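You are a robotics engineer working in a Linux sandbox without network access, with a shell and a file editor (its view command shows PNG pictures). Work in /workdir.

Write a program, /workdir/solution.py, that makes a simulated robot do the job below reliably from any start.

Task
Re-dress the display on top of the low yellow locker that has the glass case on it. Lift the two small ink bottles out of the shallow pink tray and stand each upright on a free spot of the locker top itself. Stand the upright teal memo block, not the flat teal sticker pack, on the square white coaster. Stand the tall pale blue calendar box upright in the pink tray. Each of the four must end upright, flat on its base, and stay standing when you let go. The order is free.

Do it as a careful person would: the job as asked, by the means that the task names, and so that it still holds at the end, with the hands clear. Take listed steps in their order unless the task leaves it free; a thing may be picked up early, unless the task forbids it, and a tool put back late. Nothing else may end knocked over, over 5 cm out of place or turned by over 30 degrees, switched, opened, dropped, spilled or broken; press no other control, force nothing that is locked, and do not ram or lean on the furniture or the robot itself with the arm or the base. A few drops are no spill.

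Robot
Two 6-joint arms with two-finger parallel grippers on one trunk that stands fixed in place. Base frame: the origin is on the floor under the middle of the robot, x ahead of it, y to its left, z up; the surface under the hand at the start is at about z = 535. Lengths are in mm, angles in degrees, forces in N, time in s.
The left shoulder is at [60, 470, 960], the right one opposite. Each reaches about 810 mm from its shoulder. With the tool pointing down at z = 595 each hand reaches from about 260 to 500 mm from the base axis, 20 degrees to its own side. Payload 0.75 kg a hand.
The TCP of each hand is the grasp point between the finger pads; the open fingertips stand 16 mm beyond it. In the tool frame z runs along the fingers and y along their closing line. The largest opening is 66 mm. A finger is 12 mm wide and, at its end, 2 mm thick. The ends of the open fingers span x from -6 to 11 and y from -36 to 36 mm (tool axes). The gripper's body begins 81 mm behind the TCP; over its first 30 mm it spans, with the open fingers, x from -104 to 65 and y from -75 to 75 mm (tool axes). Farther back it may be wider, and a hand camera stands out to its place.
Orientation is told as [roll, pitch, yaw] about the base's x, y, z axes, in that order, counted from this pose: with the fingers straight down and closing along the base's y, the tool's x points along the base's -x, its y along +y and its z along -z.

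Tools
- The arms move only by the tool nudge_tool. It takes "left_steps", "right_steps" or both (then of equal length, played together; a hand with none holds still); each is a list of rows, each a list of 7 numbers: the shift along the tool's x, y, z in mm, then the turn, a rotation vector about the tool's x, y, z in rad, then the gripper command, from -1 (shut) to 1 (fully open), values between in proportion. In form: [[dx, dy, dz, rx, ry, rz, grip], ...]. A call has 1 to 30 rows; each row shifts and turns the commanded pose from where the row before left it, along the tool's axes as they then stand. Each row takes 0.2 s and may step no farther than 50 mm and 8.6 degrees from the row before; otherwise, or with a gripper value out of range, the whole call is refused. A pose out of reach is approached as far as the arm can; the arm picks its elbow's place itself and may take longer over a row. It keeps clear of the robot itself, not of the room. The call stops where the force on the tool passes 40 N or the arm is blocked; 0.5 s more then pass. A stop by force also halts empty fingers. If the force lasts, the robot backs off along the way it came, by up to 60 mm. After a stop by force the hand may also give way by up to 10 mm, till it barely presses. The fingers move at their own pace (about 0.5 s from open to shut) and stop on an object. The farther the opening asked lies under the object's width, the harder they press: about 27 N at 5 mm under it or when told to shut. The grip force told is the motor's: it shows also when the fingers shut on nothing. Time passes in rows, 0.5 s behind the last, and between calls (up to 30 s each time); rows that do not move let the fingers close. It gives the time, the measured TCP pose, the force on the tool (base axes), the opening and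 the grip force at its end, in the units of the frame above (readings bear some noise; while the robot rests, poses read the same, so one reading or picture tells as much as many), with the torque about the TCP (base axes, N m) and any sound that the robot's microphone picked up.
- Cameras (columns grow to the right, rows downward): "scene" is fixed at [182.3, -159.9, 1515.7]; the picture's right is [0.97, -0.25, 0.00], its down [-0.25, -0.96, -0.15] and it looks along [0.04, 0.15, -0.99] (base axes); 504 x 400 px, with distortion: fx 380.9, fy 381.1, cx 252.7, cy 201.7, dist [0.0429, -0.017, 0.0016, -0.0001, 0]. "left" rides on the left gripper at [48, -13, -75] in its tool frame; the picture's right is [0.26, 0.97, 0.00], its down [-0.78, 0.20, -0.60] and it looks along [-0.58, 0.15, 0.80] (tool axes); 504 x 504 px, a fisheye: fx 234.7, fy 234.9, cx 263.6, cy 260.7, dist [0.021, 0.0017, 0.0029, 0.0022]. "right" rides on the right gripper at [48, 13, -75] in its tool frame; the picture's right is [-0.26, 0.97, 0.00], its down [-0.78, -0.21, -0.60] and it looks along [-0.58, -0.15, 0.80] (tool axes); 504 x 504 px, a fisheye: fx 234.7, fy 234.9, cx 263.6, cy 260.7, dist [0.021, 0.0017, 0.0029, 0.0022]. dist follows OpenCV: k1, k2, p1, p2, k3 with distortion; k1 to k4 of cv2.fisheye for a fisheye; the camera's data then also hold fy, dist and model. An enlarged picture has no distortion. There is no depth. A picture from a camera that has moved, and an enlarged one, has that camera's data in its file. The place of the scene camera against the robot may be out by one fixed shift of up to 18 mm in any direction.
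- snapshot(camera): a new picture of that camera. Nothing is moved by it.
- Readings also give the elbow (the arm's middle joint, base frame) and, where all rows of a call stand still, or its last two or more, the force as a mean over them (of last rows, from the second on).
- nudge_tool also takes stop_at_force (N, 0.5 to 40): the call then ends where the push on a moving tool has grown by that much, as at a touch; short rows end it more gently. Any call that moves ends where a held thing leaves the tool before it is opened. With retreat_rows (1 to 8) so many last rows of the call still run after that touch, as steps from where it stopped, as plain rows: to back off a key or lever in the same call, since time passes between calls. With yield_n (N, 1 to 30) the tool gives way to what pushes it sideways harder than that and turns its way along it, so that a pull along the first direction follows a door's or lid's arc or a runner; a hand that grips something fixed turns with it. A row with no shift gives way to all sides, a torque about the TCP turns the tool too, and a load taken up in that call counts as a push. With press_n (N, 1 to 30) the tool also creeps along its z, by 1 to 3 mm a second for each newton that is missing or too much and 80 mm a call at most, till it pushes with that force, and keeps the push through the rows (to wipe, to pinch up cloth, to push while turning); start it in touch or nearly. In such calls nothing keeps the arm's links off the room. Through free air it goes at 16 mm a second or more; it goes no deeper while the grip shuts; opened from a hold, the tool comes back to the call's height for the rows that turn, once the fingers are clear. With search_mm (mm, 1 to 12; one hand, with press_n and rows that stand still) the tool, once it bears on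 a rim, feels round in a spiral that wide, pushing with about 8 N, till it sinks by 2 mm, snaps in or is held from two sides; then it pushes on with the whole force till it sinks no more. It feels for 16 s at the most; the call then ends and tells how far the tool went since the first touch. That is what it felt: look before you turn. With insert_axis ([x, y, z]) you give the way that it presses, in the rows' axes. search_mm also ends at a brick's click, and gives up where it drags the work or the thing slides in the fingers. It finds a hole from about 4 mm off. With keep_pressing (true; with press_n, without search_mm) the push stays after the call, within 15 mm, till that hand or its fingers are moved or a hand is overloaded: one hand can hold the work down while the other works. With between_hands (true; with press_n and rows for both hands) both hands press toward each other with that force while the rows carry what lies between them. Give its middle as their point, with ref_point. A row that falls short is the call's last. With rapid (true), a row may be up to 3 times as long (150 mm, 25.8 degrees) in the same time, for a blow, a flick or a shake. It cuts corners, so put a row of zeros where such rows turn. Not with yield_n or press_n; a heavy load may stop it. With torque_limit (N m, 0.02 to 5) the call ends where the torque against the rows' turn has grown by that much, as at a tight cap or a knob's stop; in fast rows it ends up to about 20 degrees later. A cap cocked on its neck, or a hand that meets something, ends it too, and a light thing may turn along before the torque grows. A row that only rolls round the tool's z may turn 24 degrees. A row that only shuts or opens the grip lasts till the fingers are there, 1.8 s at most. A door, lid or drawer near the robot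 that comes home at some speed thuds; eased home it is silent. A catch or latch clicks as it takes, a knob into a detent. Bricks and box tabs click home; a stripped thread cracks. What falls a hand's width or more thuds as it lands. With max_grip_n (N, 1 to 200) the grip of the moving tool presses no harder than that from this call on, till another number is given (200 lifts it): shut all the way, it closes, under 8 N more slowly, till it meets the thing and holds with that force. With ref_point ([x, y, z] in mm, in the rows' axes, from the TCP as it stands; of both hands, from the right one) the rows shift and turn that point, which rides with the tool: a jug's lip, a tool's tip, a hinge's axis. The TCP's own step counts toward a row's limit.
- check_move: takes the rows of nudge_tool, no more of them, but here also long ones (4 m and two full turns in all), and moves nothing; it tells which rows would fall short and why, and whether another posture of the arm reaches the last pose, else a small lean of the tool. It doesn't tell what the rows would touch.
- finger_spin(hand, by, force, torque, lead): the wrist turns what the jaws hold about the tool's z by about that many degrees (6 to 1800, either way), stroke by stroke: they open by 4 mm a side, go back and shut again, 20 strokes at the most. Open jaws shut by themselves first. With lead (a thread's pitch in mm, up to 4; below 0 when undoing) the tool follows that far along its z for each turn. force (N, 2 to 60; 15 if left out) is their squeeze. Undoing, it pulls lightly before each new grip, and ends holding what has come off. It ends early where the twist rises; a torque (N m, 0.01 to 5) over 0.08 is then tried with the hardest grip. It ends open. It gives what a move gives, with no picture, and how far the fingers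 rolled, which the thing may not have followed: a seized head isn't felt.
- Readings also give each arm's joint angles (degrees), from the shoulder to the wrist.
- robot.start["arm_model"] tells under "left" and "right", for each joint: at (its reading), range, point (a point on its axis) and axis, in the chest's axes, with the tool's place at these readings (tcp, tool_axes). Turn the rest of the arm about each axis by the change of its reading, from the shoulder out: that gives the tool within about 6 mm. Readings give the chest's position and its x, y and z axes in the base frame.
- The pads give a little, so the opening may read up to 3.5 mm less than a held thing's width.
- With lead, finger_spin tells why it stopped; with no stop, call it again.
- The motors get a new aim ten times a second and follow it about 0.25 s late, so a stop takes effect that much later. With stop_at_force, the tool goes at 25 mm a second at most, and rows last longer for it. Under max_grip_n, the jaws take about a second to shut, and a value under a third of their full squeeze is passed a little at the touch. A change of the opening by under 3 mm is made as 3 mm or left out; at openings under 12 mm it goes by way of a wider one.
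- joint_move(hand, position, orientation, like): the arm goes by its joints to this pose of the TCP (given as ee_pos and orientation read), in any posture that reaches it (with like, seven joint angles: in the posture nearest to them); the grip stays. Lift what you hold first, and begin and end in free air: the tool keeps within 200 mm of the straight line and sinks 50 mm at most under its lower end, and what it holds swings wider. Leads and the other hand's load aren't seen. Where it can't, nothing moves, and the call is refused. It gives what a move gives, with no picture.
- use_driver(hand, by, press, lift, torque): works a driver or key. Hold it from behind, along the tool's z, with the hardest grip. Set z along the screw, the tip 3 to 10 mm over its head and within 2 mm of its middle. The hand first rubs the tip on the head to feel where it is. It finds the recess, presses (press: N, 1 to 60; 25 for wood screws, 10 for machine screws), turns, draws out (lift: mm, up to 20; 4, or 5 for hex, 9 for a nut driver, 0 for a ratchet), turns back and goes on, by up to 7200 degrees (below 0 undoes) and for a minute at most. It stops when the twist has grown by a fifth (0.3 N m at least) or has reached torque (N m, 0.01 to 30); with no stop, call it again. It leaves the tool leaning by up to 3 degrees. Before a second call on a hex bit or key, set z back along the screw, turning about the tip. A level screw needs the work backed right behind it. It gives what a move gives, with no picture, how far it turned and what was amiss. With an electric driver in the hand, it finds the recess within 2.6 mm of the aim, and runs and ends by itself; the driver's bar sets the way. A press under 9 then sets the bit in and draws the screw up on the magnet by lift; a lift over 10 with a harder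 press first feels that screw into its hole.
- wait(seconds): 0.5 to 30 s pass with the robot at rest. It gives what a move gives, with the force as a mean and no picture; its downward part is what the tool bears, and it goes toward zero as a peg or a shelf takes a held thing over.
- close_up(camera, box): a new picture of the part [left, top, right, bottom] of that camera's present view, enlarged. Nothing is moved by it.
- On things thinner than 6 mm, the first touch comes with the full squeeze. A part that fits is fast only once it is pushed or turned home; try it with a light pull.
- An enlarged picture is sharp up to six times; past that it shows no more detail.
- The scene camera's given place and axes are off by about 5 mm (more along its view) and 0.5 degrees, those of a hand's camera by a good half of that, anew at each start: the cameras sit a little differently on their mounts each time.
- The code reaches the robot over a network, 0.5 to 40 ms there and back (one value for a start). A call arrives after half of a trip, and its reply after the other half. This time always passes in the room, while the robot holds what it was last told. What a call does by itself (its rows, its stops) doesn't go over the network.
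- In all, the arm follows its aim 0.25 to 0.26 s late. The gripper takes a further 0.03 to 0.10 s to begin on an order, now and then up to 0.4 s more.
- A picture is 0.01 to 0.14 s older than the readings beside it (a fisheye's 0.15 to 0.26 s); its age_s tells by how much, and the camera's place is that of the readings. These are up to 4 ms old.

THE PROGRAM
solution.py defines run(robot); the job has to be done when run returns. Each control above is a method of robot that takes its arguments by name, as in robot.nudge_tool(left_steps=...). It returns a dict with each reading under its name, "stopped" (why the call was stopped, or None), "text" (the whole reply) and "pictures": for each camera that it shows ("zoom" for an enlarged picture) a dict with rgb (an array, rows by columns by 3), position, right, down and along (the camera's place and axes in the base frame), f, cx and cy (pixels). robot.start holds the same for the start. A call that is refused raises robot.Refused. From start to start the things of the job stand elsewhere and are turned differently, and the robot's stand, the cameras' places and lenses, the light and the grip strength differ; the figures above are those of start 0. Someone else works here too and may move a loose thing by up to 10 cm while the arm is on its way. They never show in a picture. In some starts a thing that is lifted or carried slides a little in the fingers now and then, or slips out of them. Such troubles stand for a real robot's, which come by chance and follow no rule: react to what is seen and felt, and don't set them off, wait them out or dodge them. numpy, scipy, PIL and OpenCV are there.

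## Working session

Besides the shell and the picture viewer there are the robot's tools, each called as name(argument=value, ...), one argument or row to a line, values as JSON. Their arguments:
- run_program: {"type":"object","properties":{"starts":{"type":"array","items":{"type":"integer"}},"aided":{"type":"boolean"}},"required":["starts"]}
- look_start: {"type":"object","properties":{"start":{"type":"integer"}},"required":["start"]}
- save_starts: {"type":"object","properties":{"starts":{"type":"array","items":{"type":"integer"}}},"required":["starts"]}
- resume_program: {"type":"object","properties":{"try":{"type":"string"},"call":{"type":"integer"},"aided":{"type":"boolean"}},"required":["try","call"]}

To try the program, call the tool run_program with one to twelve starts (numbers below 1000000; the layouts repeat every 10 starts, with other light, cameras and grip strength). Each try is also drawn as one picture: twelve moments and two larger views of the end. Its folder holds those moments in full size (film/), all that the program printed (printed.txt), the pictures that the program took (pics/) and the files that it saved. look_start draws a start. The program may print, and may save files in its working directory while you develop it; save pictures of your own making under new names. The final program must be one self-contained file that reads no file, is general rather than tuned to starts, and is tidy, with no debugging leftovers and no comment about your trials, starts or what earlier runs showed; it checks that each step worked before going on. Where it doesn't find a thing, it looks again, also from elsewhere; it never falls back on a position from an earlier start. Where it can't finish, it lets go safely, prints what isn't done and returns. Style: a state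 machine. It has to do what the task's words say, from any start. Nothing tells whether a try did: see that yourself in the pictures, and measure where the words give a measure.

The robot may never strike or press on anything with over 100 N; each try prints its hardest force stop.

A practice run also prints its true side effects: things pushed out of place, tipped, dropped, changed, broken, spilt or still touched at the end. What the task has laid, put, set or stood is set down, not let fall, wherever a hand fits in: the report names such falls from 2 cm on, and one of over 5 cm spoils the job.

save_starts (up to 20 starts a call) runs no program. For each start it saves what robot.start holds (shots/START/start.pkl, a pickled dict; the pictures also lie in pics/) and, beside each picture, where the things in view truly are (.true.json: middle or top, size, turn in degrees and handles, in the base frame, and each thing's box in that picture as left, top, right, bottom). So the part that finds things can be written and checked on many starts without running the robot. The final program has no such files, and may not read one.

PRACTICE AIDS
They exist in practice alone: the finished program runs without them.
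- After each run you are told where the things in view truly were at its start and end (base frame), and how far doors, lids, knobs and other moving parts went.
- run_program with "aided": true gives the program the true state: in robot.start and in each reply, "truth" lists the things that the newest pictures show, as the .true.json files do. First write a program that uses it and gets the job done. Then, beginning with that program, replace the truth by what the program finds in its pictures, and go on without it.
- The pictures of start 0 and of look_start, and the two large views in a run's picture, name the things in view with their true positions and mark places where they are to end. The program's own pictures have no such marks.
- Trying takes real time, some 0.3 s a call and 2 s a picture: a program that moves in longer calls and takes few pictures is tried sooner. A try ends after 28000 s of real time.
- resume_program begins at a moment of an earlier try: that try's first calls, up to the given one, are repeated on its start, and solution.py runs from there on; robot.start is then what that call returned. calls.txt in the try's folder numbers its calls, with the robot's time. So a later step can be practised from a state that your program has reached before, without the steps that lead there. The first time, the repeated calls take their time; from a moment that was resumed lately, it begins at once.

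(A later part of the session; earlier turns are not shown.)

run_program(
  starts=[10,15,17,5,28,30,31,32,33,34,36,39],
  aided=true,
)

```text
start 10: the program ran to its end; ended at 311 s after 189 calls; force stops 0; side effects: none; picture: runs/012_start10/film.png
truly, at the start (base frame, mm): ink bottle middle [375.0, -190.0, 567.0], turned -166.0 degrees; near locker top top [370.0, -190.0, 535.0], turned -90.0 degrees; ink bottle middle [357.0, -122.0, 567.0], turned -166.0 degrees; memo block middle [470.0, 173.0, 585.0], turned 67.0 degrees; coaster middle [270.0, 66.0, 537.0], turned -160.0 degrees; boxed desk calendar middle [297.0, -354.0, 590.0], turned 4.0 degrees; nib drying tray middle [366.0, -156.0, 542.0], turned -76.0 degrees; wooden bookmark middle [470.0, 35.0, 640.0], turned -90.0 degrees; wooden bookmark middle [473.0, 35.0, 640.0], turned -90.0 degrees; wooden bookmark middle [476.0, 35.0, 640.0], turned -90.0 degrees; display glass middle [460.0, 35.0, 600.0], turned 0.0 degrees; candy pouch middle [605.0, -262.0, 750.0], turned -91.0 degrees; sticker pack middle [383.0, 166.0, 539.0], turned -90.0 degrees; candy pouch middle [604.0, -134.0, 750.0], turned -89.0 degrees; wooden bookmark middle [519.0, -74.0, 633.0], turned -90.0 degrees; wooden bookmark middle [521.0, -74.0, 632.0], turned -90.0 degrees
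truly, at the end (base frame, mm): ink bottle middle [445.0, -337.0, 563.0], turned -15.0 degrees; near locker top top [370.0, -190.0, 535.0], turned -90.0 degrees; ink bottle middle [478.0, -257.0, 563.0], turned 163.0 degrees; memo block middle [270.0, 65.0, 589.0], turned 20.0 degrees; coaster middle [270.0, 66.0, 537.0], turned -160.0 degrees; boxed desk calendar middle [366.0, -155.0, 594.0], turned 105.0 degrees; nib drying tray middle [366.0, -156.0, 542.0], turned -76.0 degrees; guest book middle [340.0, 450.0, 559.0], turned -86.0 degrees; glass display case lid middle [409.0, -630.0, 633.0], turned to -0.0 degrees (shut 0.0, open 100.0); guest book middle [340.0, 450.0, 543.0], turned -90.0 degrees; enamel pin box middle [360.0, -490.0, 554.0], turned -91.0 degrees; enamel pin box middle [440.0, -490.0, 574.0], turned -88.0 degrees; enamel pin box middle [390.0, -580.0, 571.0], turned -85.0 degrees; prompt card deck middle [530.0, 425.0, 589.0], turned -90.0 degrees; prompt card deck middle [530.0, 515.0, 589.0], turned -90.0 degrees; glass display case middle [410.0, -630.0, 582.0], turned -90.0 degrees
truly, parts that move: glass display case lid turns from 0 (shut) to 100 (open) degrees: -0 at the start, -0 to -0 on the way, -0 at the end; near locker second door turns from 0 (shut) to 105 (open) degrees: 0 at the start, 0 to 0 on the way, 0 at the end; near locker third door turns from 0 (shut) to 105 (open) degrees: 0 at the start, 0 to 0 on the way, 0 at the end

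start 15: the program ran to its end; ended at 536 s after 315 calls; force stops 0; side effects: none; picture: runs/012_start15/film.png
truly, at the start (base frame, mm): ink bottle middle [309.0, -98.0, 567.0], turned 89.0 degrees; near locker top top [370.0, -140.0, 535.0], turned -90.0 degrees; ink bottle middle [379.0, -98.0, 567.0], turned 89.0 degrees; memo block middle [513.0, 221.0, 585.0], turned -40.0 degrees; coaster middle [282.0, 71.0, 537.0], turned -142.0 degrees; boxed desk calendar middle [360.0, -225.0, 590.0], turned 147.0 degrees; nib drying tray middle [344.0, -98.0, 542.0], turned 179.0 degrees; wooden bookmark middle [470.0, 85.0, 640.0], turned -90.0 degrees; wooden bookmark middle [473.0, 85.0, 640.0], turned -90.0 degrees; wooden bookmark middle [476.0, 85.0, 640.0], turned -90.0 degrees; display glass middle [460.0, 85.0, 600.0], turned 0.0 degrees; candy pouch middle [605.0, -212.0, 750.0], turned -91.0 degrees; wooden bookmark middle [519.0, -24.0, 633.0], turned -90.0 degrees; wooden bookmark middle [521.0, -24.0, 632.0], turned -90.0 degrees; wooden bookmark middle [524.0, -24.0, 633.0], turned -90.0 degrees; candy pouch middle [604.0, -84.0, 750.0], turned -89.0 degrees
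truly, at the end (base frame, mm): ink bottle middle [476.0, -340.0, 563.0], turned 29.0 degrees; near locker top top [370.0, -140.0, 535.0], turned -90.0 degrees; ink bottle middle [467.0, -257.0, 563.0], turned 179.0 degrees; memo block middle [283.0, 69.0, 589.0], turned -51.0 degrees; coaster middle [283.0, 70.0, 537.0], turned -142.0 degrees; boxed desk calendar middle [341.0, -96.0, 594.0], turned 180.0 degrees; nib drying tray middle [344.0, -98.0, 542.0], turned 179.0 degrees; glass display case lid middle [409.0, -580.0, 633.0], turned to -0.0 degrees (shut 0.0, open 100.0); guest book middle [340.0, 500.0, 559.0], turned -86.0 degrees; enamel pin box middle [390.0, -530.0, 571.0], turned -85.0 degrees; enamel pin box middle [360.0, -440.0, 554.0], turned -91.0 degrees; enamel pin box middle [440.0, -440.0, 574.0], turned -88.0 degrees; guest book middle [340.0, 500.0, 543.0], turned -90.0 degrees; glass display case middle [410.0, -580.0, 582.0], turned -90.0 degrees; sticker pack middle [411.0, 333.0, 539.0], turned -75.0 degrees; prompt card deck middle [530.0, 475.0, 589.0], turned -90.0 degrees
truly, parts that move: glass display case lid turns from 0 (shut) to 100 (open) degrees: -0 at the start, -0 to -0 on the way, -0 at the end; near locker second door turns from 0 (shut) to 105 (open) degrees: 0 at the start, 0 to 0 on the way, 0 at the end
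lift: the white-capped bottle does not sit in the fingers as it did
line_up: the black-capped bottle does not sit in the fingers as it did
carry: the calendar box does not sit in the fingers as it did

start 17: the program ran to its end; ended at 455 s after 252 calls; force stops 0; side effects: none; picture: runs/012_start17/film.png
truly, at the start (base frame, mm): ink bottle middle [493.0, -204.0, 567.0], turned -107.0 degrees; near locker top top [370.0, -190.0, 535.0], turned -90.0 degrees; ink bottle middle [425.0, -184.0, 567.0], turned -107.0 degrees; memo block middle [505.0, 268.0, 585.0], turned -82.0 degrees; coaster middle [262.0, 7.0, 537.0], turned 61.0 degrees; boxed desk calendar middle [314.0, -291.0, 590.0], turned 110.0 degrees; nib drying tray middle [459.0, -194.0, 542.0], turned -17.0 degrees; wooden bookmark middle [470.0, 35.0, 640.0], turned -90.0 degrees; wooden bookmark middle [473.0, 35.0, 640.0], turned -90.0 degrees; wooden bookmark middle [476.0, 35.0, 640.0], turned -90.0 degrees; candy pouch middle [605.0, -262.0, 750.0], turned -91.0 degrees; enamel pin box middle [440.0, -490.0, 574.0], turned -88.0 degrees; display glass middle [460.0, 35.0, 600.0], turned 0.0 degrees; enamel pin box middle [360.0, -490.0, 554.0], turned -91.0 degrees; wooden bookmark middle [519.0, -74.0, 633.0], turned -90.0 degrees; sticker pack middle [383.0, 166.0, 539.0], turned -90.0 degrees
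truly, at the end (base frame, mm): ink bottle middle [487.0, -355.0, 563.0], turned -139.0 degrees; near locker top top [370.0, -190.0, 535.0], turned -90.0 degrees; ink bottle middle [332.0, -116.0, 563.0], turned -98.0 degrees; memo block middle [263.0, 7.0, 589.0], turned -118.0 degrees; coaster middle [262.0, 7.0, 537.0], turned 61.0 degrees; boxed desk calendar middle [465.0, -193.0, 594.0], turned 163.0 degrees; nib drying tray middle [459.0, -194.0, 542.0], turned -17.0 degrees; guest book middle [340.0, 450.0, 559.0], turned -86.0 degrees; guest book middle [340.0, 450.0, 543.0], turned -90.0 degrees; enamel pin box middle [360.0, -490.0, 554.0], turned -91.0 degrees; glass display case lid middle [409.0, -630.0, 633.0], turned to -0.0 degrees (shut 0.0, open 100.0); enamel pin box middle [440.0, -490.0, 574.0], turned -88.0 degrees; enamel pin box middle [390.0, -580.0, 571.0], turned -85.0 degrees; prompt card deck middle [530.0, 425.0, 589.0], turned -90.0 degrees; prompt card deck middle [530.0, 515.0, 589.0], turned -90.0 degrees; glass display case middle [410.0, -630.0, 582.0], turned -90.0 degrees
truly, parts that move: glass display case lid turns from 0 (shut) to 100 (open) degrees: -0 at the start, -0 to -0 on the way, -0 at the end; near locker second door turns from 0 (shut) to 105 (open) degrees: 0 at the start, 0 to 0 on the way, 0 at the end; near locker third door turns from 0 (shut) to 105 (open) degrees: 0 at the start, 0 to 0 on the way, 0 at the end
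approach: the fingers could not be set round the black-capped bottle
lift: the memo block does not sit in the fingers as it did

start 5: the program ran to its end; ended at 390 s after 229 calls; force stops 0; side effects: none; picture: runs/012_start5/film.png
truly, at the start (base frame, mm): ink bottle middle [309.0, -98.0, 567.0], turned 89.0 degrees; near locker top top [370.0, -140.0, 535.0], turned -90.0 degrees; ink bottle middle [379.0, -98.0, 567.0], turned 89.0 degrees; memo block middle [513.0, 221.0, 585.0], turned -40.0 degrees; coaster middle [282.0, 71.0, 537.0], turned -142.0 degrees; boxed desk calendar middle [360.0, -225.0, 590.0], turned 147.0 degrees; nib drying tray middle [344.0, -98.0, 542.0], turned 179.0 degrees; wooden bookmark middle [470.0, 85.0, 640.0], turned -90.0 degrees; wooden bookmark middle [473.0, 85.0, 640.0], turned -90.0 degrees; wooden bookmark middle [476.0, 85.0, 640.0], turned -90.0 degrees; candy pouch middle [605.0, -212.0, 750.0], turned -91.0 degrees; display glass middle [460.0, 85.0, 600.0], turned 0.0 degrees; candy pouch middle [604.0, -84.0, 750.0], turned -89.0 degrees; wooden bookmark middle [519.0, -24.0, 633.0], turned -90.0 degrees; wooden bookmark middle [521.0, -24.0, 632.0], turned -90.0 degrees; wooden bookmark middle [524.0, -24.0, 633.0], turned -90.0 degrees
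truly, at the end (base frame, mm): ink bottle middle [275.0, -306.0, 563.0], turned -33.0 degrees; near locker top top [370.0, -140.0, 535.0], turned -90.0 degrees; ink bottle middle [466.0, -276.0, 563.0], turned 118.0 degrees; memo block middle [282.0, 70.0, 589.0], turned -51.0 degrees; coaster middle [282.0, 71.0, 537.0], turned -142.0 degrees; boxed desk calendar middle [345.0, -97.0, 594.0], turned 179.0 degrees; nib drying tray middle [344.0, -98.0, 542.0], turned 179.0 degrees; glass display case lid middle [409.0, -580.0, 633.0], turned to -0.0 degrees (shut 0.0, open 100.0); guest book middle [340.0, 500.0, 559.0], turned -86.0 degrees; enamel pin box middle [390.0, -530.0, 571.0], turned -85.0 degrees; enamel pin box middle [360.0, -440.0, 554.0], turned -91.0 degrees; enamel pin box middle [440.0, -440.0, 574.0], turned -88.0 degrees; guest book middle [340.0, 500.0, 543.0], turned -90.0 degrees; glass display case middle [410.0, -580.0, 582.0], turned -90.0 degrees; prompt card deck middle [530.0, 475.0, 589.0], turned -90.0 degrees; sticker pack middle [411.0, 333.0, 539.0], turned -75.0 degrees
truly, parts that move: glass display case lid turns from 0 (shut) to 100 (open) degrees: -0 at the start, -0 to -0 on the way, -0 at the end; near locker second door turns from 0 (shut) to 105 (open) degrees: 0 at the start, 0 to 0 on the way, 0 at the end; near locker third door turns from 0 (shut) to 105 (open) degrees: 0 at the start, 0 to 0 on the way, 0 at the end; near locker third latch turns from 90 (shut) to 0 (open) degrees: 0 at the start, 0 to 0 on the way, 0 at the end
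approach: there is no clear way for the right hand

start 28: the program ran to its end; ended at 425 s after 279 calls; force stops 1, the hardest at 40 N; side effects: none; picture: runs/012_start28/film.png
truly, at the start (base frame, mm): ink bottle middle [324.0, -121.0, 567.0], turned -15.0 degrees; near locker top top [370.0, -190.0, 535.0], turned -90.0 degrees; ink bottle middle [306.0, -189.0, 567.0], turned -15.0 degrees; memo block middle [525.0, 169.0, 585.0], turned -150.0 degrees; coaster middle [276.0, 33.0, 537.0], turned -150.0 degrees; boxed desk calendar middle [474.0, -329.0, 590.0], turned 38.0 degrees; nib drying tray middle [315.0, -155.0, 542.0], turned 75.0 degrees; wooden bookmark middle [470.0, 35.0, 640.0], turned -90.0 degrees; wooden bookmark middle [473.0, 35.0, 640.0], turned -90.0 degrees; wooden bookmark middle [476.0, 35.0, 640.0], turned -90.0 degrees; display glass middle [460.0, 35.0, 600.0], turned 0.0 degrees; candy pouch middle [605.0, -262.0, 750.0], turned -91.0 degrees; wooden bookmark middle [519.0, -74.0, 633.0], turned -90.0 degrees; wooden bookmark middle [521.0, -74.0, 632.0], turned -90.0 degrees; wooden bookmark middle [524.0, -74.0, 633.0], turned -90.0 degrees; sticker pack middle [383.0, 166.0, 539.0], turned -90.0 degrees
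truly, at the end (base frame, mm): ink bottle middle [287.0, -307.0, 563.0], turned 45.0 degrees; near locker top top [370.0, -190.0, 535.0], turned -90.0 degrees; ink bottle middle [293.0, -401.0, 563.0], turned 103.0 degrees; memo block middle [275.0, 34.0, 589.0], turned 75.0 degrees; coaster middle [276.0, 33.0, 537.0], turned -150.0 degrees; boxed desk calendar middle [315.0, -152.0, 594.0], turned 74.0 degrees; nib drying tray middle [315.0, -155.0, 542.0], turned 75.0 degrees; guest book middle [340.0, 450.0, 559.0], turned -86.0 degrees; guest book middle [340.0, 450.0, 543.0], turned -90.0 degrees; enamel pin box middle [360.0, -490.0, 554.0], turned -91.0 degrees; glass display case lid middle [409.0, -630.0, 633.0], turned to -0.0 degrees (shut 0.0, open 100.0); enamel pin box middle [440.0, -490.0, 574.0], turned -88.0 degrees; enamel pin box middle [390.0, -580.0, 571.0], turned -85.0 degrees; prompt card deck middle [530.0, 425.0, 589.0], turned -90.0 degrees; prompt card deck middle [530.0, 515.0, 589.0], turned -90.0 degrees; glass display case middle [410.0, -630.0, 582.0], turned -90.0 degrees
truly, parts that move: glass display case lid turns from 0 (shut) to 100 (open) degrees: -0 at the start, -0 to -0 on the way, -0 at the end; near locker third door turns from 0 (shut) to 105 (open) degrees: 0 at the start, 0 to 0 on the way, 0 at the end; near locker third latch turns from 90 (shut) to 0 (open) degrees: 0 at the start, 0 to 0 on the way, 0 at the end; near locker second door turns from 0 (shut) to 105 (open) degrees: 0 at the start, 0 to 0 on the way, 0 at the end
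lift: the white-capped bottle does not sit in the fingers as it did
set_down: the right arm stopped: stopped in row 6 (right hand): the force on the tool passed its limit at 40 N (the readings are from after the stop); the commanded pose is now the measured one
approach: there is no clear way for the right hand
survey: the right arm fell short of its goal

start 30: the program ran to its end; ended at 296 s after 173 calls; force stops 0; side effects: none; picture: runs/012_start30/film.png
truly, at the start (base frame, mm): ink bottle middle [375.0, -190.0, 567.0], turned -166.0 degrees; near locker top top [370.0, -190.0, 535.0], turned -90.0 degrees; ink bottle middle [357.0, -122.0, 567.0], turned -166.0 degrees; memo block middle [470.0, 173.0, 585.0], turned 67.0 degrees; coaster middle [270.0, 66.0, 537.0], turned -160.0 degrees; boxed desk calendar middle [297.0, -354.0, 590.0], turned 4.0 degrees; nib drying tray middle [366.0, -156.0, 542.0], turned -76.0 degrees; wooden bookmark middle [470.0, 35.0, 640.0], turned -90.0 degrees; wooden bookmark middle [473.0, 35.0, 640.0], turned -90.0 degrees; wooden bookmark middle [476.0, 35.0, 640.0], turned -90.0 degrees; candy pouch middle [605.0, -262.0, 750.0], turned -91.0 degrees; display glass middle [460.0, 35.0, 600.0], turned 0.0 degrees; wooden bookmark middle [519.0, -74.0, 633.0], turned -90.0 degrees; wooden bookmark middle [521.0, -74.0, 632.0], turned -90.0 degrees; sticker pack middle [383.0, 166.0, 539.0], turned -90.0 degrees; wooden bookmark middle [524.0, -74.0, 633.0], turned -90.0 degrees
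truly, at the end (base frame, mm): ink bottle middle [452.0, -315.0, 563.0], turned -166.0 degrees; near locker top top [370.0, -190.0, 535.0], turned -90.0 degrees; ink bottle middle [276.0, -41.0, 563.0], turned -166.0 degrees; memo block middle [271.0, 66.0, 589.0], turned 21.0 degrees; coaster middle [270.0, 66.0, 537.0], turned -160.0 degrees; boxed desk calendar middle [369.0, -156.0, 594.0], turned 105.0 degrees; nib drying tray middle [366.0, -156.0, 542.0], turned -76.0 degrees; guest book middle [340.0, 450.0, 559.0], turned -86.0 degrees; glass display case lid middle [409.0, -630.0, 633.0], turned to -0.0 degrees (shut 0.0, open 100.0); guest book middle [340.0, 450.0, 543.0], turned -90.0 degrees; enamel pin box middle [360.0, -490.0, 554.0], turned -91.0 degrees; enamel pin box middle [440.0, -490.0, 574.0], turned -88.0 degrees; enamel pin box middle [390.0, -580.0, 571.0], turned -85.0 degrees; prompt card deck middle [530.0, 425.0, 589.0], turned -90.0 degrees; prompt card deck middle [530.0, 515.0, 589.0], turned -90.0 degrees; glass display case middle [410.0, -630.0, 582.0], turned -90.0 degrees
truly, parts that move: glass display case lid turns from 0 (shut) to 100 (open) degrees: -0 at the start, -0 to -0 on the way, -0 at the end; near locker second door turns from 0 (shut) to 105 (open) degrees: 0 at the start, 0 to 0 on the way, 0 at the end; near locker third door turns from 0 (shut) to 105 (open) degrees: 0 at the start, 0 to 0 on the way, 0 at the end

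start 31: the program ran to its end; ended at 329 s after 206 calls; force stops 0; side effects: none; picture: runs/012_start31/film.png
truly, at the start (base frame, mm): ink bottle middle [381.0, -101.0, 567.0], turned -131.0 degrees; near locker top top [420.0, -140.0, 535.0], turned -90.0 degrees; ink bottle middle [329.0, -55.0, 567.0], turned -131.0 degrees; memo block middle [538.0, 235.0, 585.0], turned 161.0 degrees; coaster middle [315.0, 111.0, 537.0], turned 70.0 degrees; boxed desk calendar middle [477.0, -250.0, 590.0], turned 158.0 degrees; nib drying tray middle [355.0, -78.0, 542.0], turned -41.0 degrees; wooden bookmark middle [520.0, 85.0, 640.0], turned -90.0 degrees; wooden bookmark middle [523.0, 85.0, 640.0], turned -90.0 degrees; wooden bookmark middle [526.0, 85.0, 640.0], turned -90.0 degrees; display glass middle [510.0, 85.0, 600.0], turned 0.0 degrees; candy pouch middle [655.0, -212.0, 750.0], turned -91.0 degrees; potted plant middle [648.0, -238.0, 1022.0], turned 61.0 degrees; sticker pack middle [433.0, 216.0, 539.0], turned -90.0 degrees; candy pouch middle [654.0, -84.0, 750.0], turned -89.0 degrees; wooden bookmark middle [569.0, -24.0, 633.0], turned -90.0 degrees
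truly, at the end (base frame, mm): ink bottle middle [344.0, -259.0, 563.0], turned 139.0 degrees; near locker top top [420.0, -140.0, 535.0], turned -90.0 degrees; ink bottle middle [324.0, -325.0, 563.0], turned 78.0 degrees; memo block middle [316.0, 109.0, 589.0], turned 160.0 degrees; coaster middle [315.0, 111.0, 537.0], turned 70.0 degrees; boxed desk calendar middle [356.0, -75.0, 594.0], turned 139.0 degrees; nib drying tray middle [355.0, -78.0, 542.0], turned -41.0 degrees; glass display case lid middle [459.0, -580.0, 633.0], turned to -0.0 degrees (shut 0.0, open 100.0); guest book middle [390.0, 500.0, 559.0], turned -86.0 degrees; enamel pin box middle [410.0, -440.0, 554.0], turned -91.0 degrees; enamel pin box middle [440.0, -530.0, 571.0], turned -85.0 degrees; guest book middle [390.0, 500.0, 543.0], turned -90.0 degrees; enamel pin box middle [490.0, -440.0, 574.0], turned -88.0 degrees; glass display case middle [460.0, -580.0, 582.0], turned -90.0 degrees; sticker pack middle [461.0, 333.0, 539.0], turned -75.0 degrees; prompt card deck middle [580.0, 475.0, 589.0], turned -90.0 degrees
truly, parts that move: glass display case lid turns from 0 (shut) to 100 (open) degrees: -0 at the start, -0 to -0 on the way, -0 at the end; near locker second door turns from 0 (shut) to 105 (open) degrees: 0 at the start, 0 to 0 on the way, 0 at the end; near locker third door turns from 0 (shut) to 105 (open) degrees: 0 at the start, 0 to 0 on the way, 0 at the end; near locker third latch turns from 90 (shut) to 0 (open) degrees: 0 at the start, 0 to 0 on the way, 0 at the end

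start 32: the program ran to its end; ended at 255 s after 151 calls; force stops 0; side effects: none; picture: runs/012_start32/film.png
truly, at the start (base frame, mm): ink bottle middle [312.0, -107.0, 567.0], turned 162.0 degrees; near locker top top [420.0, -140.0, 535.0], turned -90.0 degrees; ink bottle middle [334.0, -41.0, 567.0], turned 162.0 degrees; memo block middle [564.0, 337.0, 585.0], turned 5.0 degrees; coaster middle [351.0, 83.0, 537.0], turned -100.0 degrees; boxed desk calendar middle [365.0, -242.0, 590.0], turned 119.0 degrees; nib drying tray middle [323.0, -74.0, 542.0], turned -108.0 degrees; wooden bookmark middle [520.0, 85.0, 640.0], turned -90.0 degrees; wooden bookmark middle [523.0, 85.0, 640.0], turned -90.0 degrees; wooden bookmark middle [526.0, 85.0, 640.0], turned -90.0 degrees; display glass middle [510.0, 85.0, 600.0], turned 0.0 degrees; sticker pack middle [433.0, 216.0, 539.0], turned -90.0 degrees; wooden bookmark middle [569.0, -24.0, 633.0], turned -90.0 degrees; wooden bookmark middle [571.0, -24.0, 632.0], turned -90.0 degrees; wooden bookmark middle [574.0, -24.0, 633.0], turned -90.0 degrees; candy pouch middle [655.0, -212.0, 750.0], turned -91.0 degrees
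truly, at the end (base frame, mm): ink bottle middle [470.0, -273.0, 563.0], turned 72.0 degrees; near locker top top [420.0, -140.0, 535.0], turned -90.0 degrees; ink bottle middle [425.0, -144.0, 563.0], turned 104.0 degrees; memo block middle [354.0, 83.0, 589.0], turned -9.0 degrees; coaster middle [351.0, 82.0, 537.0], turned -100.0 degrees; boxed desk calendar middle [324.0, -73.0, 594.0], turned 72.0 degrees; nib drying tray middle [323.0, -74.0, 542.0], turned -108.0 degrees; glass display case lid middle [459.0, -580.0, 633.0], turned to -0.0 degrees (shut 0.0, open 100.0); guest book middle [390.0, 500.0, 559.0], turned -86.0 degrees; enamel pin box middle [410.0, -440.0, 554.0], turned -91.0 degrees; enamel pin box middle [440.0, -530.0, 571.0], turned -85.0 degrees; guest book middle [390.0, 500.0, 543.0], turned -90.0 degrees; enamel pin box middle [490.0, -440.0, 574.0], turned -88.0 degrees; glass display case middle [460.0, -580.0, 582.0], turned -90.0 degrees; sticker pack middle [461.0, 333.0, 539.0], turned -75.0 degrees; enamel pin box middle [420.0, -630.0, 546.0], turned -96.0 degrees
truly, parts that move: glass display case lid turns from 0 (shut) to 100 (open) degrees: -0 at the start, -0 to -0 on the way, -0 at the end; near locker second door turns from 0 (shut) to 105 (open) degrees: 0 at the start, 0 to 0 on the way, 0 at the end; near locker third door turns from 0 (shut) to 105 (open) degrees: 0 at the start, 0 to 0 on the way, 0 at the end

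start 33: the program ran to its end; ended at 379 s after 236 calls; force stops 0; side effects: none; picture: runs/012_start33/film.png
truly, at the start (base frame, mm): ink bottle middle [293.0, -82.0, 567.0], turned 95.0 degrees; near locker top top [420.0, -140.0, 535.0], turned -90.0 degrees; ink bottle middle [363.0, -76.0, 567.0], turned 95.0 degrees; memo block middle [556.0, 268.0, 585.0], turned -60.0 degrees; coaster middle [398.0, 67.0, 537.0], turned -93.0 degrees; boxed desk calendar middle [421.0, -223.0, 590.0], turned -171.0 degrees; nib drying tray middle [328.0, -79.0, 542.0], turned -175.0 degrees; candy pouch middle [655.0, -212.0, 750.0], turned -91.0 degrees; wooden bookmark middle [520.0, 85.0, 640.0], turned -90.0 degrees; wooden bookmark middle [523.0, 85.0, 640.0], turned -90.0 degrees; wooden bookmark middle [526.0, 85.0, 640.0], turned -90.0 degrees; candy pouch middle [721.0, -217.0, 750.0], turned -91.0 degrees; candy pouch middle [654.0, -84.0, 750.0], turned -89.0 degrees; enamel pin box middle [490.0, -440.0, 574.0], turned -88.0 degrees; enamel pin box middle [410.0, -440.0, 554.0], turned -91.0 degrees; display glass middle [510.0, 85.0, 600.0], turned 0.0 degrees
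truly, at the end (base frame, mm): ink bottle middle [332.0, -337.0, 563.0], turned 5.0 degrees; near locker top top [420.0, -140.0, 535.0], turned -90.0 degrees; ink bottle middle [318.0, -185.0, 563.0], turned -83.0 degrees; memo block middle [397.0, 65.0, 589.0], turned -92.0 degrees; coaster middle [398.0, 67.0, 537.0], turned -93.0 degrees; boxed desk calendar middle [327.0, -77.0, 594.0], turned -175.0 degrees; nib drying tray middle [328.0, -79.0, 542.0], turned -175.0 degrees; guest book middle [390.0, 500.0, 559.0], turned -86.0 degrees; glass display case lid middle [459.0, -580.0, 633.0], turned to -0.0 degrees (shut 0.0, open 100.0); guest book middle [390.0, 500.0, 543.0], turned -90.0 degrees; enamel pin box middle [410.0, -440.0, 554.0], turned -91.0 degrees; enamel pin box middle [440.0, -530.0, 571.0], turned -85.0 degrees; enamel pin box middle [490.0, -440.0, 574.0], turned -88.0 degrees; glass display case middle [460.0, -580.0, 582.0], turned -90.0 degrees; sticker pack middle [461.0, 333.0, 539.0], turned -75.0 degrees; enamel pin box middle [420.0, -630.0, 546.0], turned -96.0 degrees
truly, parts that move: glass display case lid turns from 0 (shut) to 100 (open) degrees: -0 at the start, -0 to -0 on the way, -0 at the end; near locker second door turns from 0 (shut) to 105 (open) degrees: 0 at the start, 0 to 0 on the way, 0 at the end; near locker third door turns from 0 (shut) to 105 (open) degrees: 0 at the start, 0 to 0 on the way, 0 at the end; near locker third latch turns from 90 (shut) to 0 (open) degrees: 0 at the start, 0 to 0 on the way, 0 at the end
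carry: the memo block does not sit in the fingers as it did

start 34: the program ran to its end; ended at 298 s after 176 calls; force stops 0; side effects: none; picture: runs/012_start34/film.png
truly, at the start (base frame, mm): ink bottle middle [374.0, -128.0, 567.0], turned 149.0 degrees; near locker top top [420.0, -140.0, 535.0], turned -90.0 degrees; ink bottle middle [410.0, -68.0, 567.0], turned 149.0 degrees; memo block middle [548.0, 188.0, 585.0], turned -57.0 degrees; coaster middle [391.0, 111.0, 537.0], turned -64.0 degrees; boxed desk calendar middle [534.0, -263.0, 590.0], turned 141.0 degrees; nib drying tray middle [392.0, -98.0, 542.0], turned -121.0 degrees; candy pouch middle [655.0, -212.0, 750.0], turned -91.0 degrees; potted plant middle [723.0, 242.0, 767.0], turned 85.0 degrees; wooden bookmark middle [520.0, 85.0, 640.0], turned -90.0 degrees; wooden bookmark middle [523.0, 85.0, 640.0], turned -90.0 degrees; wooden bookmark middle [526.0, 85.0, 640.0], turned -90.0 degrees; candy pouch middle [654.0, -84.0, 750.0], turned -89.0 degrees; display glass middle [510.0, 85.0, 600.0], turned 0.0 degrees; potted plant middle [648.0, -238.0, 1022.0], turned 61.0 degrees; candy pouch middle [721.0, -217.0, 750.0], turned -91.0 degrees
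truly, at the end (base frame, mm): ink bottle middle [336.0, -226.0, 563.0], turned -93.0 degrees; near locker top top [420.0, -140.0, 535.0], turned -90.0 degrees; ink bottle middle [382.0, -324.0, 563.0], turned -4.0 degrees; memo block middle [393.0, 108.0, 589.0], turned -108.0 degrees; coaster middle [391.0, 111.0, 537.0], turned -64.0 degrees; boxed desk calendar middle [392.0, -98.0, 594.0], turned 59.0 degrees; nib drying tray middle [392.0, -98.0, 542.0], turned -121.0 degrees; glass display case lid middle [459.0, -580.0, 633.0], turned to -0.0 degrees (shut 0.0, open 100.0); guest book middle [390.0, 500.0, 559.0], turned -86.0 degrees; enamel pin box middle [410.0, -440.0, 554.0], turned -91.0 degrees; enamel pin box middle [440.0, -530.0, 571.0], turned -85.0 degrees; guest book middle [390.0, 500.0, 543.0], turned -90.0 degrees; enamel pin box middle [490.0, -440.0, 574.0], turned -88.0 degrees; glass display case middle [460.0, -580.0, 582.0], turned -90.0 degrees; sticker pack middle [461.0, 333.0, 539.0], turned -75.0 degrees; enamel pin box middle [420.0, -630.0, 546.0], turned -96.0 degrees
truly, parts that move: glass display case lid turns from 0 (shut) to 100 (open) degrees: -0 at the start, -0 to -0 on the way, -0 at the end; near locker second door turns from 0 (shut) to 105 (open) degrees: 0 at the start, 0 to 0 on the way, 0 at the end; near locker third door turns from 0 (shut) to 105 (open) degrees: 0 at the start, 0 to 0 on the way, 0 at the end

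start 36: the program ran to its end; ended at 347 s after 209 calls; force stops 0; side effects: none; picture: runs/012_start36/film.png
truly, at the start (base frame, mm): ink bottle middle [297.0, -181.0, 567.0], turned 140.0 degrees; near locker top top [370.0, -190.0, 535.0], turned -90.0 degrees; ink bottle middle [341.0, -127.0, 567.0], turned 140.0 degrees; memo block middle [500.0, 175.0, 585.0], turned 142.0 degrees; coaster middle [262.0, 108.0, 537.0], turned -139.0 degrees; boxed desk calendar middle [383.0, -326.0, 590.0], turned -164.0 degrees; nib drying tray middle [319.0, -154.0, 542.0], turned -130.0 degrees; wooden bookmark middle [470.0, 35.0, 640.0], turned -90.0 degrees; wooden bookmark middle [473.0, 35.0, 640.0], turned -90.0 degrees; wooden bookmark middle [476.0, 35.0, 640.0], turned -90.0 degrees; display glass middle [460.0, 35.0, 600.0], turned 0.0 degrees; candy pouch middle [605.0, -262.0, 750.0], turned -91.0 degrees; sticker pack middle [383.0, 166.0, 539.0], turned -90.0 degrees; wooden bookmark middle [519.0, -74.0, 633.0], turned -90.0 degrees; wooden bookmark middle [521.0, -74.0, 632.0], turned -90.0 degrees; wooden bookmark middle [524.0, -74.0, 633.0], turned -90.0 degrees
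truly, at the end (base frame, mm): ink bottle middle [434.0, -214.0, 563.0], turned -129.0 degrees; near locker top top [370.0, -190.0, 535.0], turned -90.0 degrees; ink bottle middle [272.0, -37.0, 563.0], turned -70.0 degrees; memo block middle [263.0, 104.0, 589.0], turned 40.0 degrees; coaster middle [262.0, 108.0, 537.0], turned -139.0 degrees; boxed desk calendar middle [318.0, -153.0, 594.0], turned -130.0 degrees; nib drying tray middle [319.0, -154.0, 542.0], turned -130.0 degrees; guest book middle [340.0, 450.0, 559.0], turned -86.0 degrees; glass display case lid middle [409.0, -630.0, 633.0], turned to -0.0 degrees (shut 0.0, open 100.0); guest book middle [340.0, 450.0, 543.0], turned -90.0 degrees; enamel pin box middle [360.0, -490.0, 554.0], turned -91.0 degrees; enamel pin box middle [440.0, -490.0, 574.0], turned -88.0 degrees; enamel pin box middle [390.0, -580.0, 571.0], turned -85.0 degrees; prompt card deck middle [530.0, 425.0, 589.0], turned -90.0 degrees; prompt card deck middle [530.0, 515.0, 589.0], turned -90.0 degrees; glass display case middle [410.0, -630.0, 582.0], turned -90.0 degrees
truly, parts that move: glass display case lid turns from 0 (shut) to 100 (open) degrees: -0 at the start, -0 to -0 on the way, -0 at the end; near locker second door turns from 0 (shut) to 105 (open) degrees: 0 at the start, 0 to 0 on the way, 0 at the end
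lift: the memo block does not sit in the fingers as it did

start 39: the program ran to its end; ended at 334 s after 183 calls; force stops 0; side effects: none; picture: runs/012_start39/film.png
truly, at the start (base frame, mm): ink bottle middle [319.0, -79.0, 567.0], turned 110.0 degrees; near locker top top [420.0, -140.0, 535.0], turned -90.0 degrees; ink bottle middle [385.0, -55.0, 567.0], turned 110.0 degrees; memo block middle [552.0, 197.0, 585.0], turned 29.0 degrees; coaster middle [361.0, 82.0, 537.0], turned -10.0 degrees; boxed desk calendar middle [530.0, -156.0, 590.0], turned 84.0 degrees; nib drying tray middle [352.0, -67.0, 542.0], turned -160.0 degrees; candy pouch middle [655.0, -212.0, 750.0], turned -91.0 degrees; candy pouch middle [721.0, -217.0, 750.0], turned -91.0 degrees; candy pouch middle [654.0, -84.0, 750.0], turned -89.0 degrees; wooden bookmark middle [520.0, 85.0, 640.0], turned -90.0 degrees; enamel pin box middle [490.0, -440.0, 574.0], turned -88.0 degrees; wooden bookmark middle [523.0, 85.0, 640.0], turned -90.0 degrees; wooden bookmark middle [526.0, 85.0, 640.0], turned -90.0 degrees; enamel pin box middle [410.0, -440.0, 554.0], turned -91.0 degrees; wooden bookmark middle [569.0, -24.0, 633.0], turned -90.0 degrees
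truly, at the end (base frame, mm): ink bottle middle [421.0, -262.0, 563.0], turned -6.0 degrees; near locker top top [420.0, -140.0, 535.0], turned -90.0 degrees; ink bottle middle [338.0, -211.0, 563.0], turned 50.0 degrees; memo block middle [363.0, 80.0, 589.0], turned 34.0 degrees; coaster middle [361.0, 81.0, 537.0], turned -10.0 degrees; boxed desk calendar middle [353.0, -66.0, 594.0], turned 20.0 degrees; nib drying tray middle [352.0, -67.0, 542.0], turned -160.0 degrees; guest book middle [390.0, 500.0, 559.0], turned -86.0 degrees; glass display case lid middle [459.0, -580.0, 633.0], turned to -0.0 degrees (shut 0.0, open 100.0); guest book middle [390.0, 500.0, 543.0], turned -90.0 degrees; enamel pin box middle [410.0, -440.0, 554.0], turned -91.0 degrees; enamel pin box middle [440.0, -530.0, 571.0], turned -85.0 degrees; enamel pin box middle [490.0, -440.0, 574.0], turned -88.0 degrees; glass display case middle [460.0, -580.0, 582.0], turned -90.0 degrees; sticker pack middle [461.0, 333.0, 539.0], turned -75.0 degrees; prompt card deck middle [580.0, 475.0, 589.0], turned -90.0 degrees
truly, parts that move: glass display case lid turns from 0 (shut) to 100 (open) degrees: -0 at the start, -0 to -0 on the way, -0 at the end; near locker second door turns from 0 (shut) to 105 (open) degrees: 0 at the start, 0 to 0 on the way, 0 at the end; near locker third door turns from 0 (shut) to 105 (open) degrees: 0 at the start, 0 to 0 on the way, 0 at the end
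```

```bash
cd /workdir && python3 dev/rep.py 012 | cut -c1-220; python3 dev/moves.py 012 | head; cat > dev/lg.sh <<'EOF'
#!/bin/bash
# lg.sh RUN from to : log lines between calls, without the puts
awk -v a=$2 -v b=$3 '/^#/{n=substr($1,2)+0} n>=a && n<=b' /workdir/runs/$1*/log.txt | grep -v "^  put \(pink\|teal\|low\|tall\)" | cut -c1-${W:-190} | sed 's/  */ /g'
EOF
chmod +x dev/lg.sh; grep -n '!!' runs/012_start28/log.txt | cut -c1-80
```

```text
012_start10 | 189 calls | mem (-0,-1) y0 z589 t0 | box (1,-0) y1 z594 t0 | bot [ 445. -337.  563.] t0 | bot [ 478. -257.  563.] t0
     picks: bla11r whi9r cal5r mem5l
012_start15 | 315 calls | mem (1,-1) y1 z589 t0 | box (3,-2) y1 z594 t0 | bot [ 476. -340.  563.] t0 | bot [ 467. -257.  563.] t0
     #33 !! lift: the white-capped bottle does not sit in the fingers as it did
     #84 !! line_up: the black-capped bottle does not sit in the fingers as it did
     #212 !! carry: the calendar box does not sit in the fingers as it did
     picks: whi29r bla26r whi38r cal0r mem3l
012_start17 | 252 calls | mem (-0,1) y1 z589 t0 | box (-5,-3) y0 z594 t0 | bot [ 487. -355.  563.] t0 | bot [ 332. -116.  563.] t0
     #34 !! approach: the fingers could not be set round the black-capped bottle
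     #189 !! lift: the memo block does not sit in the fingers as it did
     picks: bla25r bla31r whi7r cal5r mem5l mem1l
012_start28 | 279 calls | mem (1,1) y-45 z589 t0 | box (3,1) y-1 z594 t0 | bot [ 287. -307.  563.] t0 | bot [ 293. -401.  563.] t0
     #22 !! lift: the white-capped bottle does not sit in the fingers as it did
     #78 !! set_down: the right arm stopped: stopped in row 6 (right hand): the force on the tool passed its limit at 40 N (the readings are from after the stop); the commanded po
     #108 !! approach: there is no clear way for the right hand
     #112 !! survey: the right arm fell short of its goal
     picks: whi16r whi20r bla12r bla14r cal3r mem47l
012_start30 | 173 calls | mem (1,-0) y1 z589 t0 | box (-1,-3) y1 z594 t0 | bot [ 452. -315.  563.] t0 | bot [276. -41. 563.] t0
     picks: bla9r whi11r cal4r mem3l
012_start31 | 206 calls | mem (-2,2) y0 z589 t0 | box (1,-3) y0 z594 t0 | bot [ 344. -259.  563.] t0 | bot [ 324. -325.  563.] t0
     picks: bla21r whi25r cal1r mem3l
012_start32 | 151 calls | mem (3,1) y1 z589 t0 | box (1,-1) y0 z594 t0 | bot [ 470. -273.  563.] t0 | bot [ 425. -144.  563.] t0
     picks: bla21r whi21r cal2r mem3l
012_start33 | 236 calls | mem (2,-1) y1 z589 t0 | box (1,-2) y0 z594 t0 | bot [ 332. -337.  563.] t0 | bot [ 318. -185.  563.] t0
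     #173 !! carry: the memo block does not sit in the fingers as it did
     picks: bla31r whi31r cal1r mem6l mem2l
012_start34 | 176 calls | mem (2,3) y-44 z589 t0 | box (0,0) y0 z594 t0 | bot [ 336. -226.  563.] t0 | bot [ 382. -324.  563.] t0
     picks: bla9r whi36r cal9r mem6l
012_start36 | 209 calls | mem (-2,-4) y-1 z589 t0 | box (-0,-1) y0 z594 t0 | bot [ 434. -214.  563.] t0 | bot [272. -37. 563.] t0
     #151 !! lift: the memo block does not sit in the fingers as it did
     picks: bla17r whi17r cal0r mem5l mem10l
012_start39 | 183 calls | mem (1,-2) y44 z589 t0 | box (1,1) y0 z594 t0 | bot [ 421. -262.  563.] t0 | bot [ 338. -211.  563.] t0
     picks: bla5r whi15r cal16r mem34l
012_start5 | 229 calls | mem (1,-1) y1 z589 t0 | box (-1,-1) y0 z594 t0 | bot [ 275. -306.  563.] t0 | bot [ 466. -276.  563.] t0
     #60 !! approach: there is no clear way for the right hand
     picks: whi42r bla33r bla27r cal0r mem2l
50:!! lift: the white-capped bottle does not sit in the fingers as it did
129:!! set_down: the right arm stopped: stopped in row 6 (right hand): the force
179:!! approach: there is no clear way for the right hand
186:!! survey: the right arm fell short of its goal
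```

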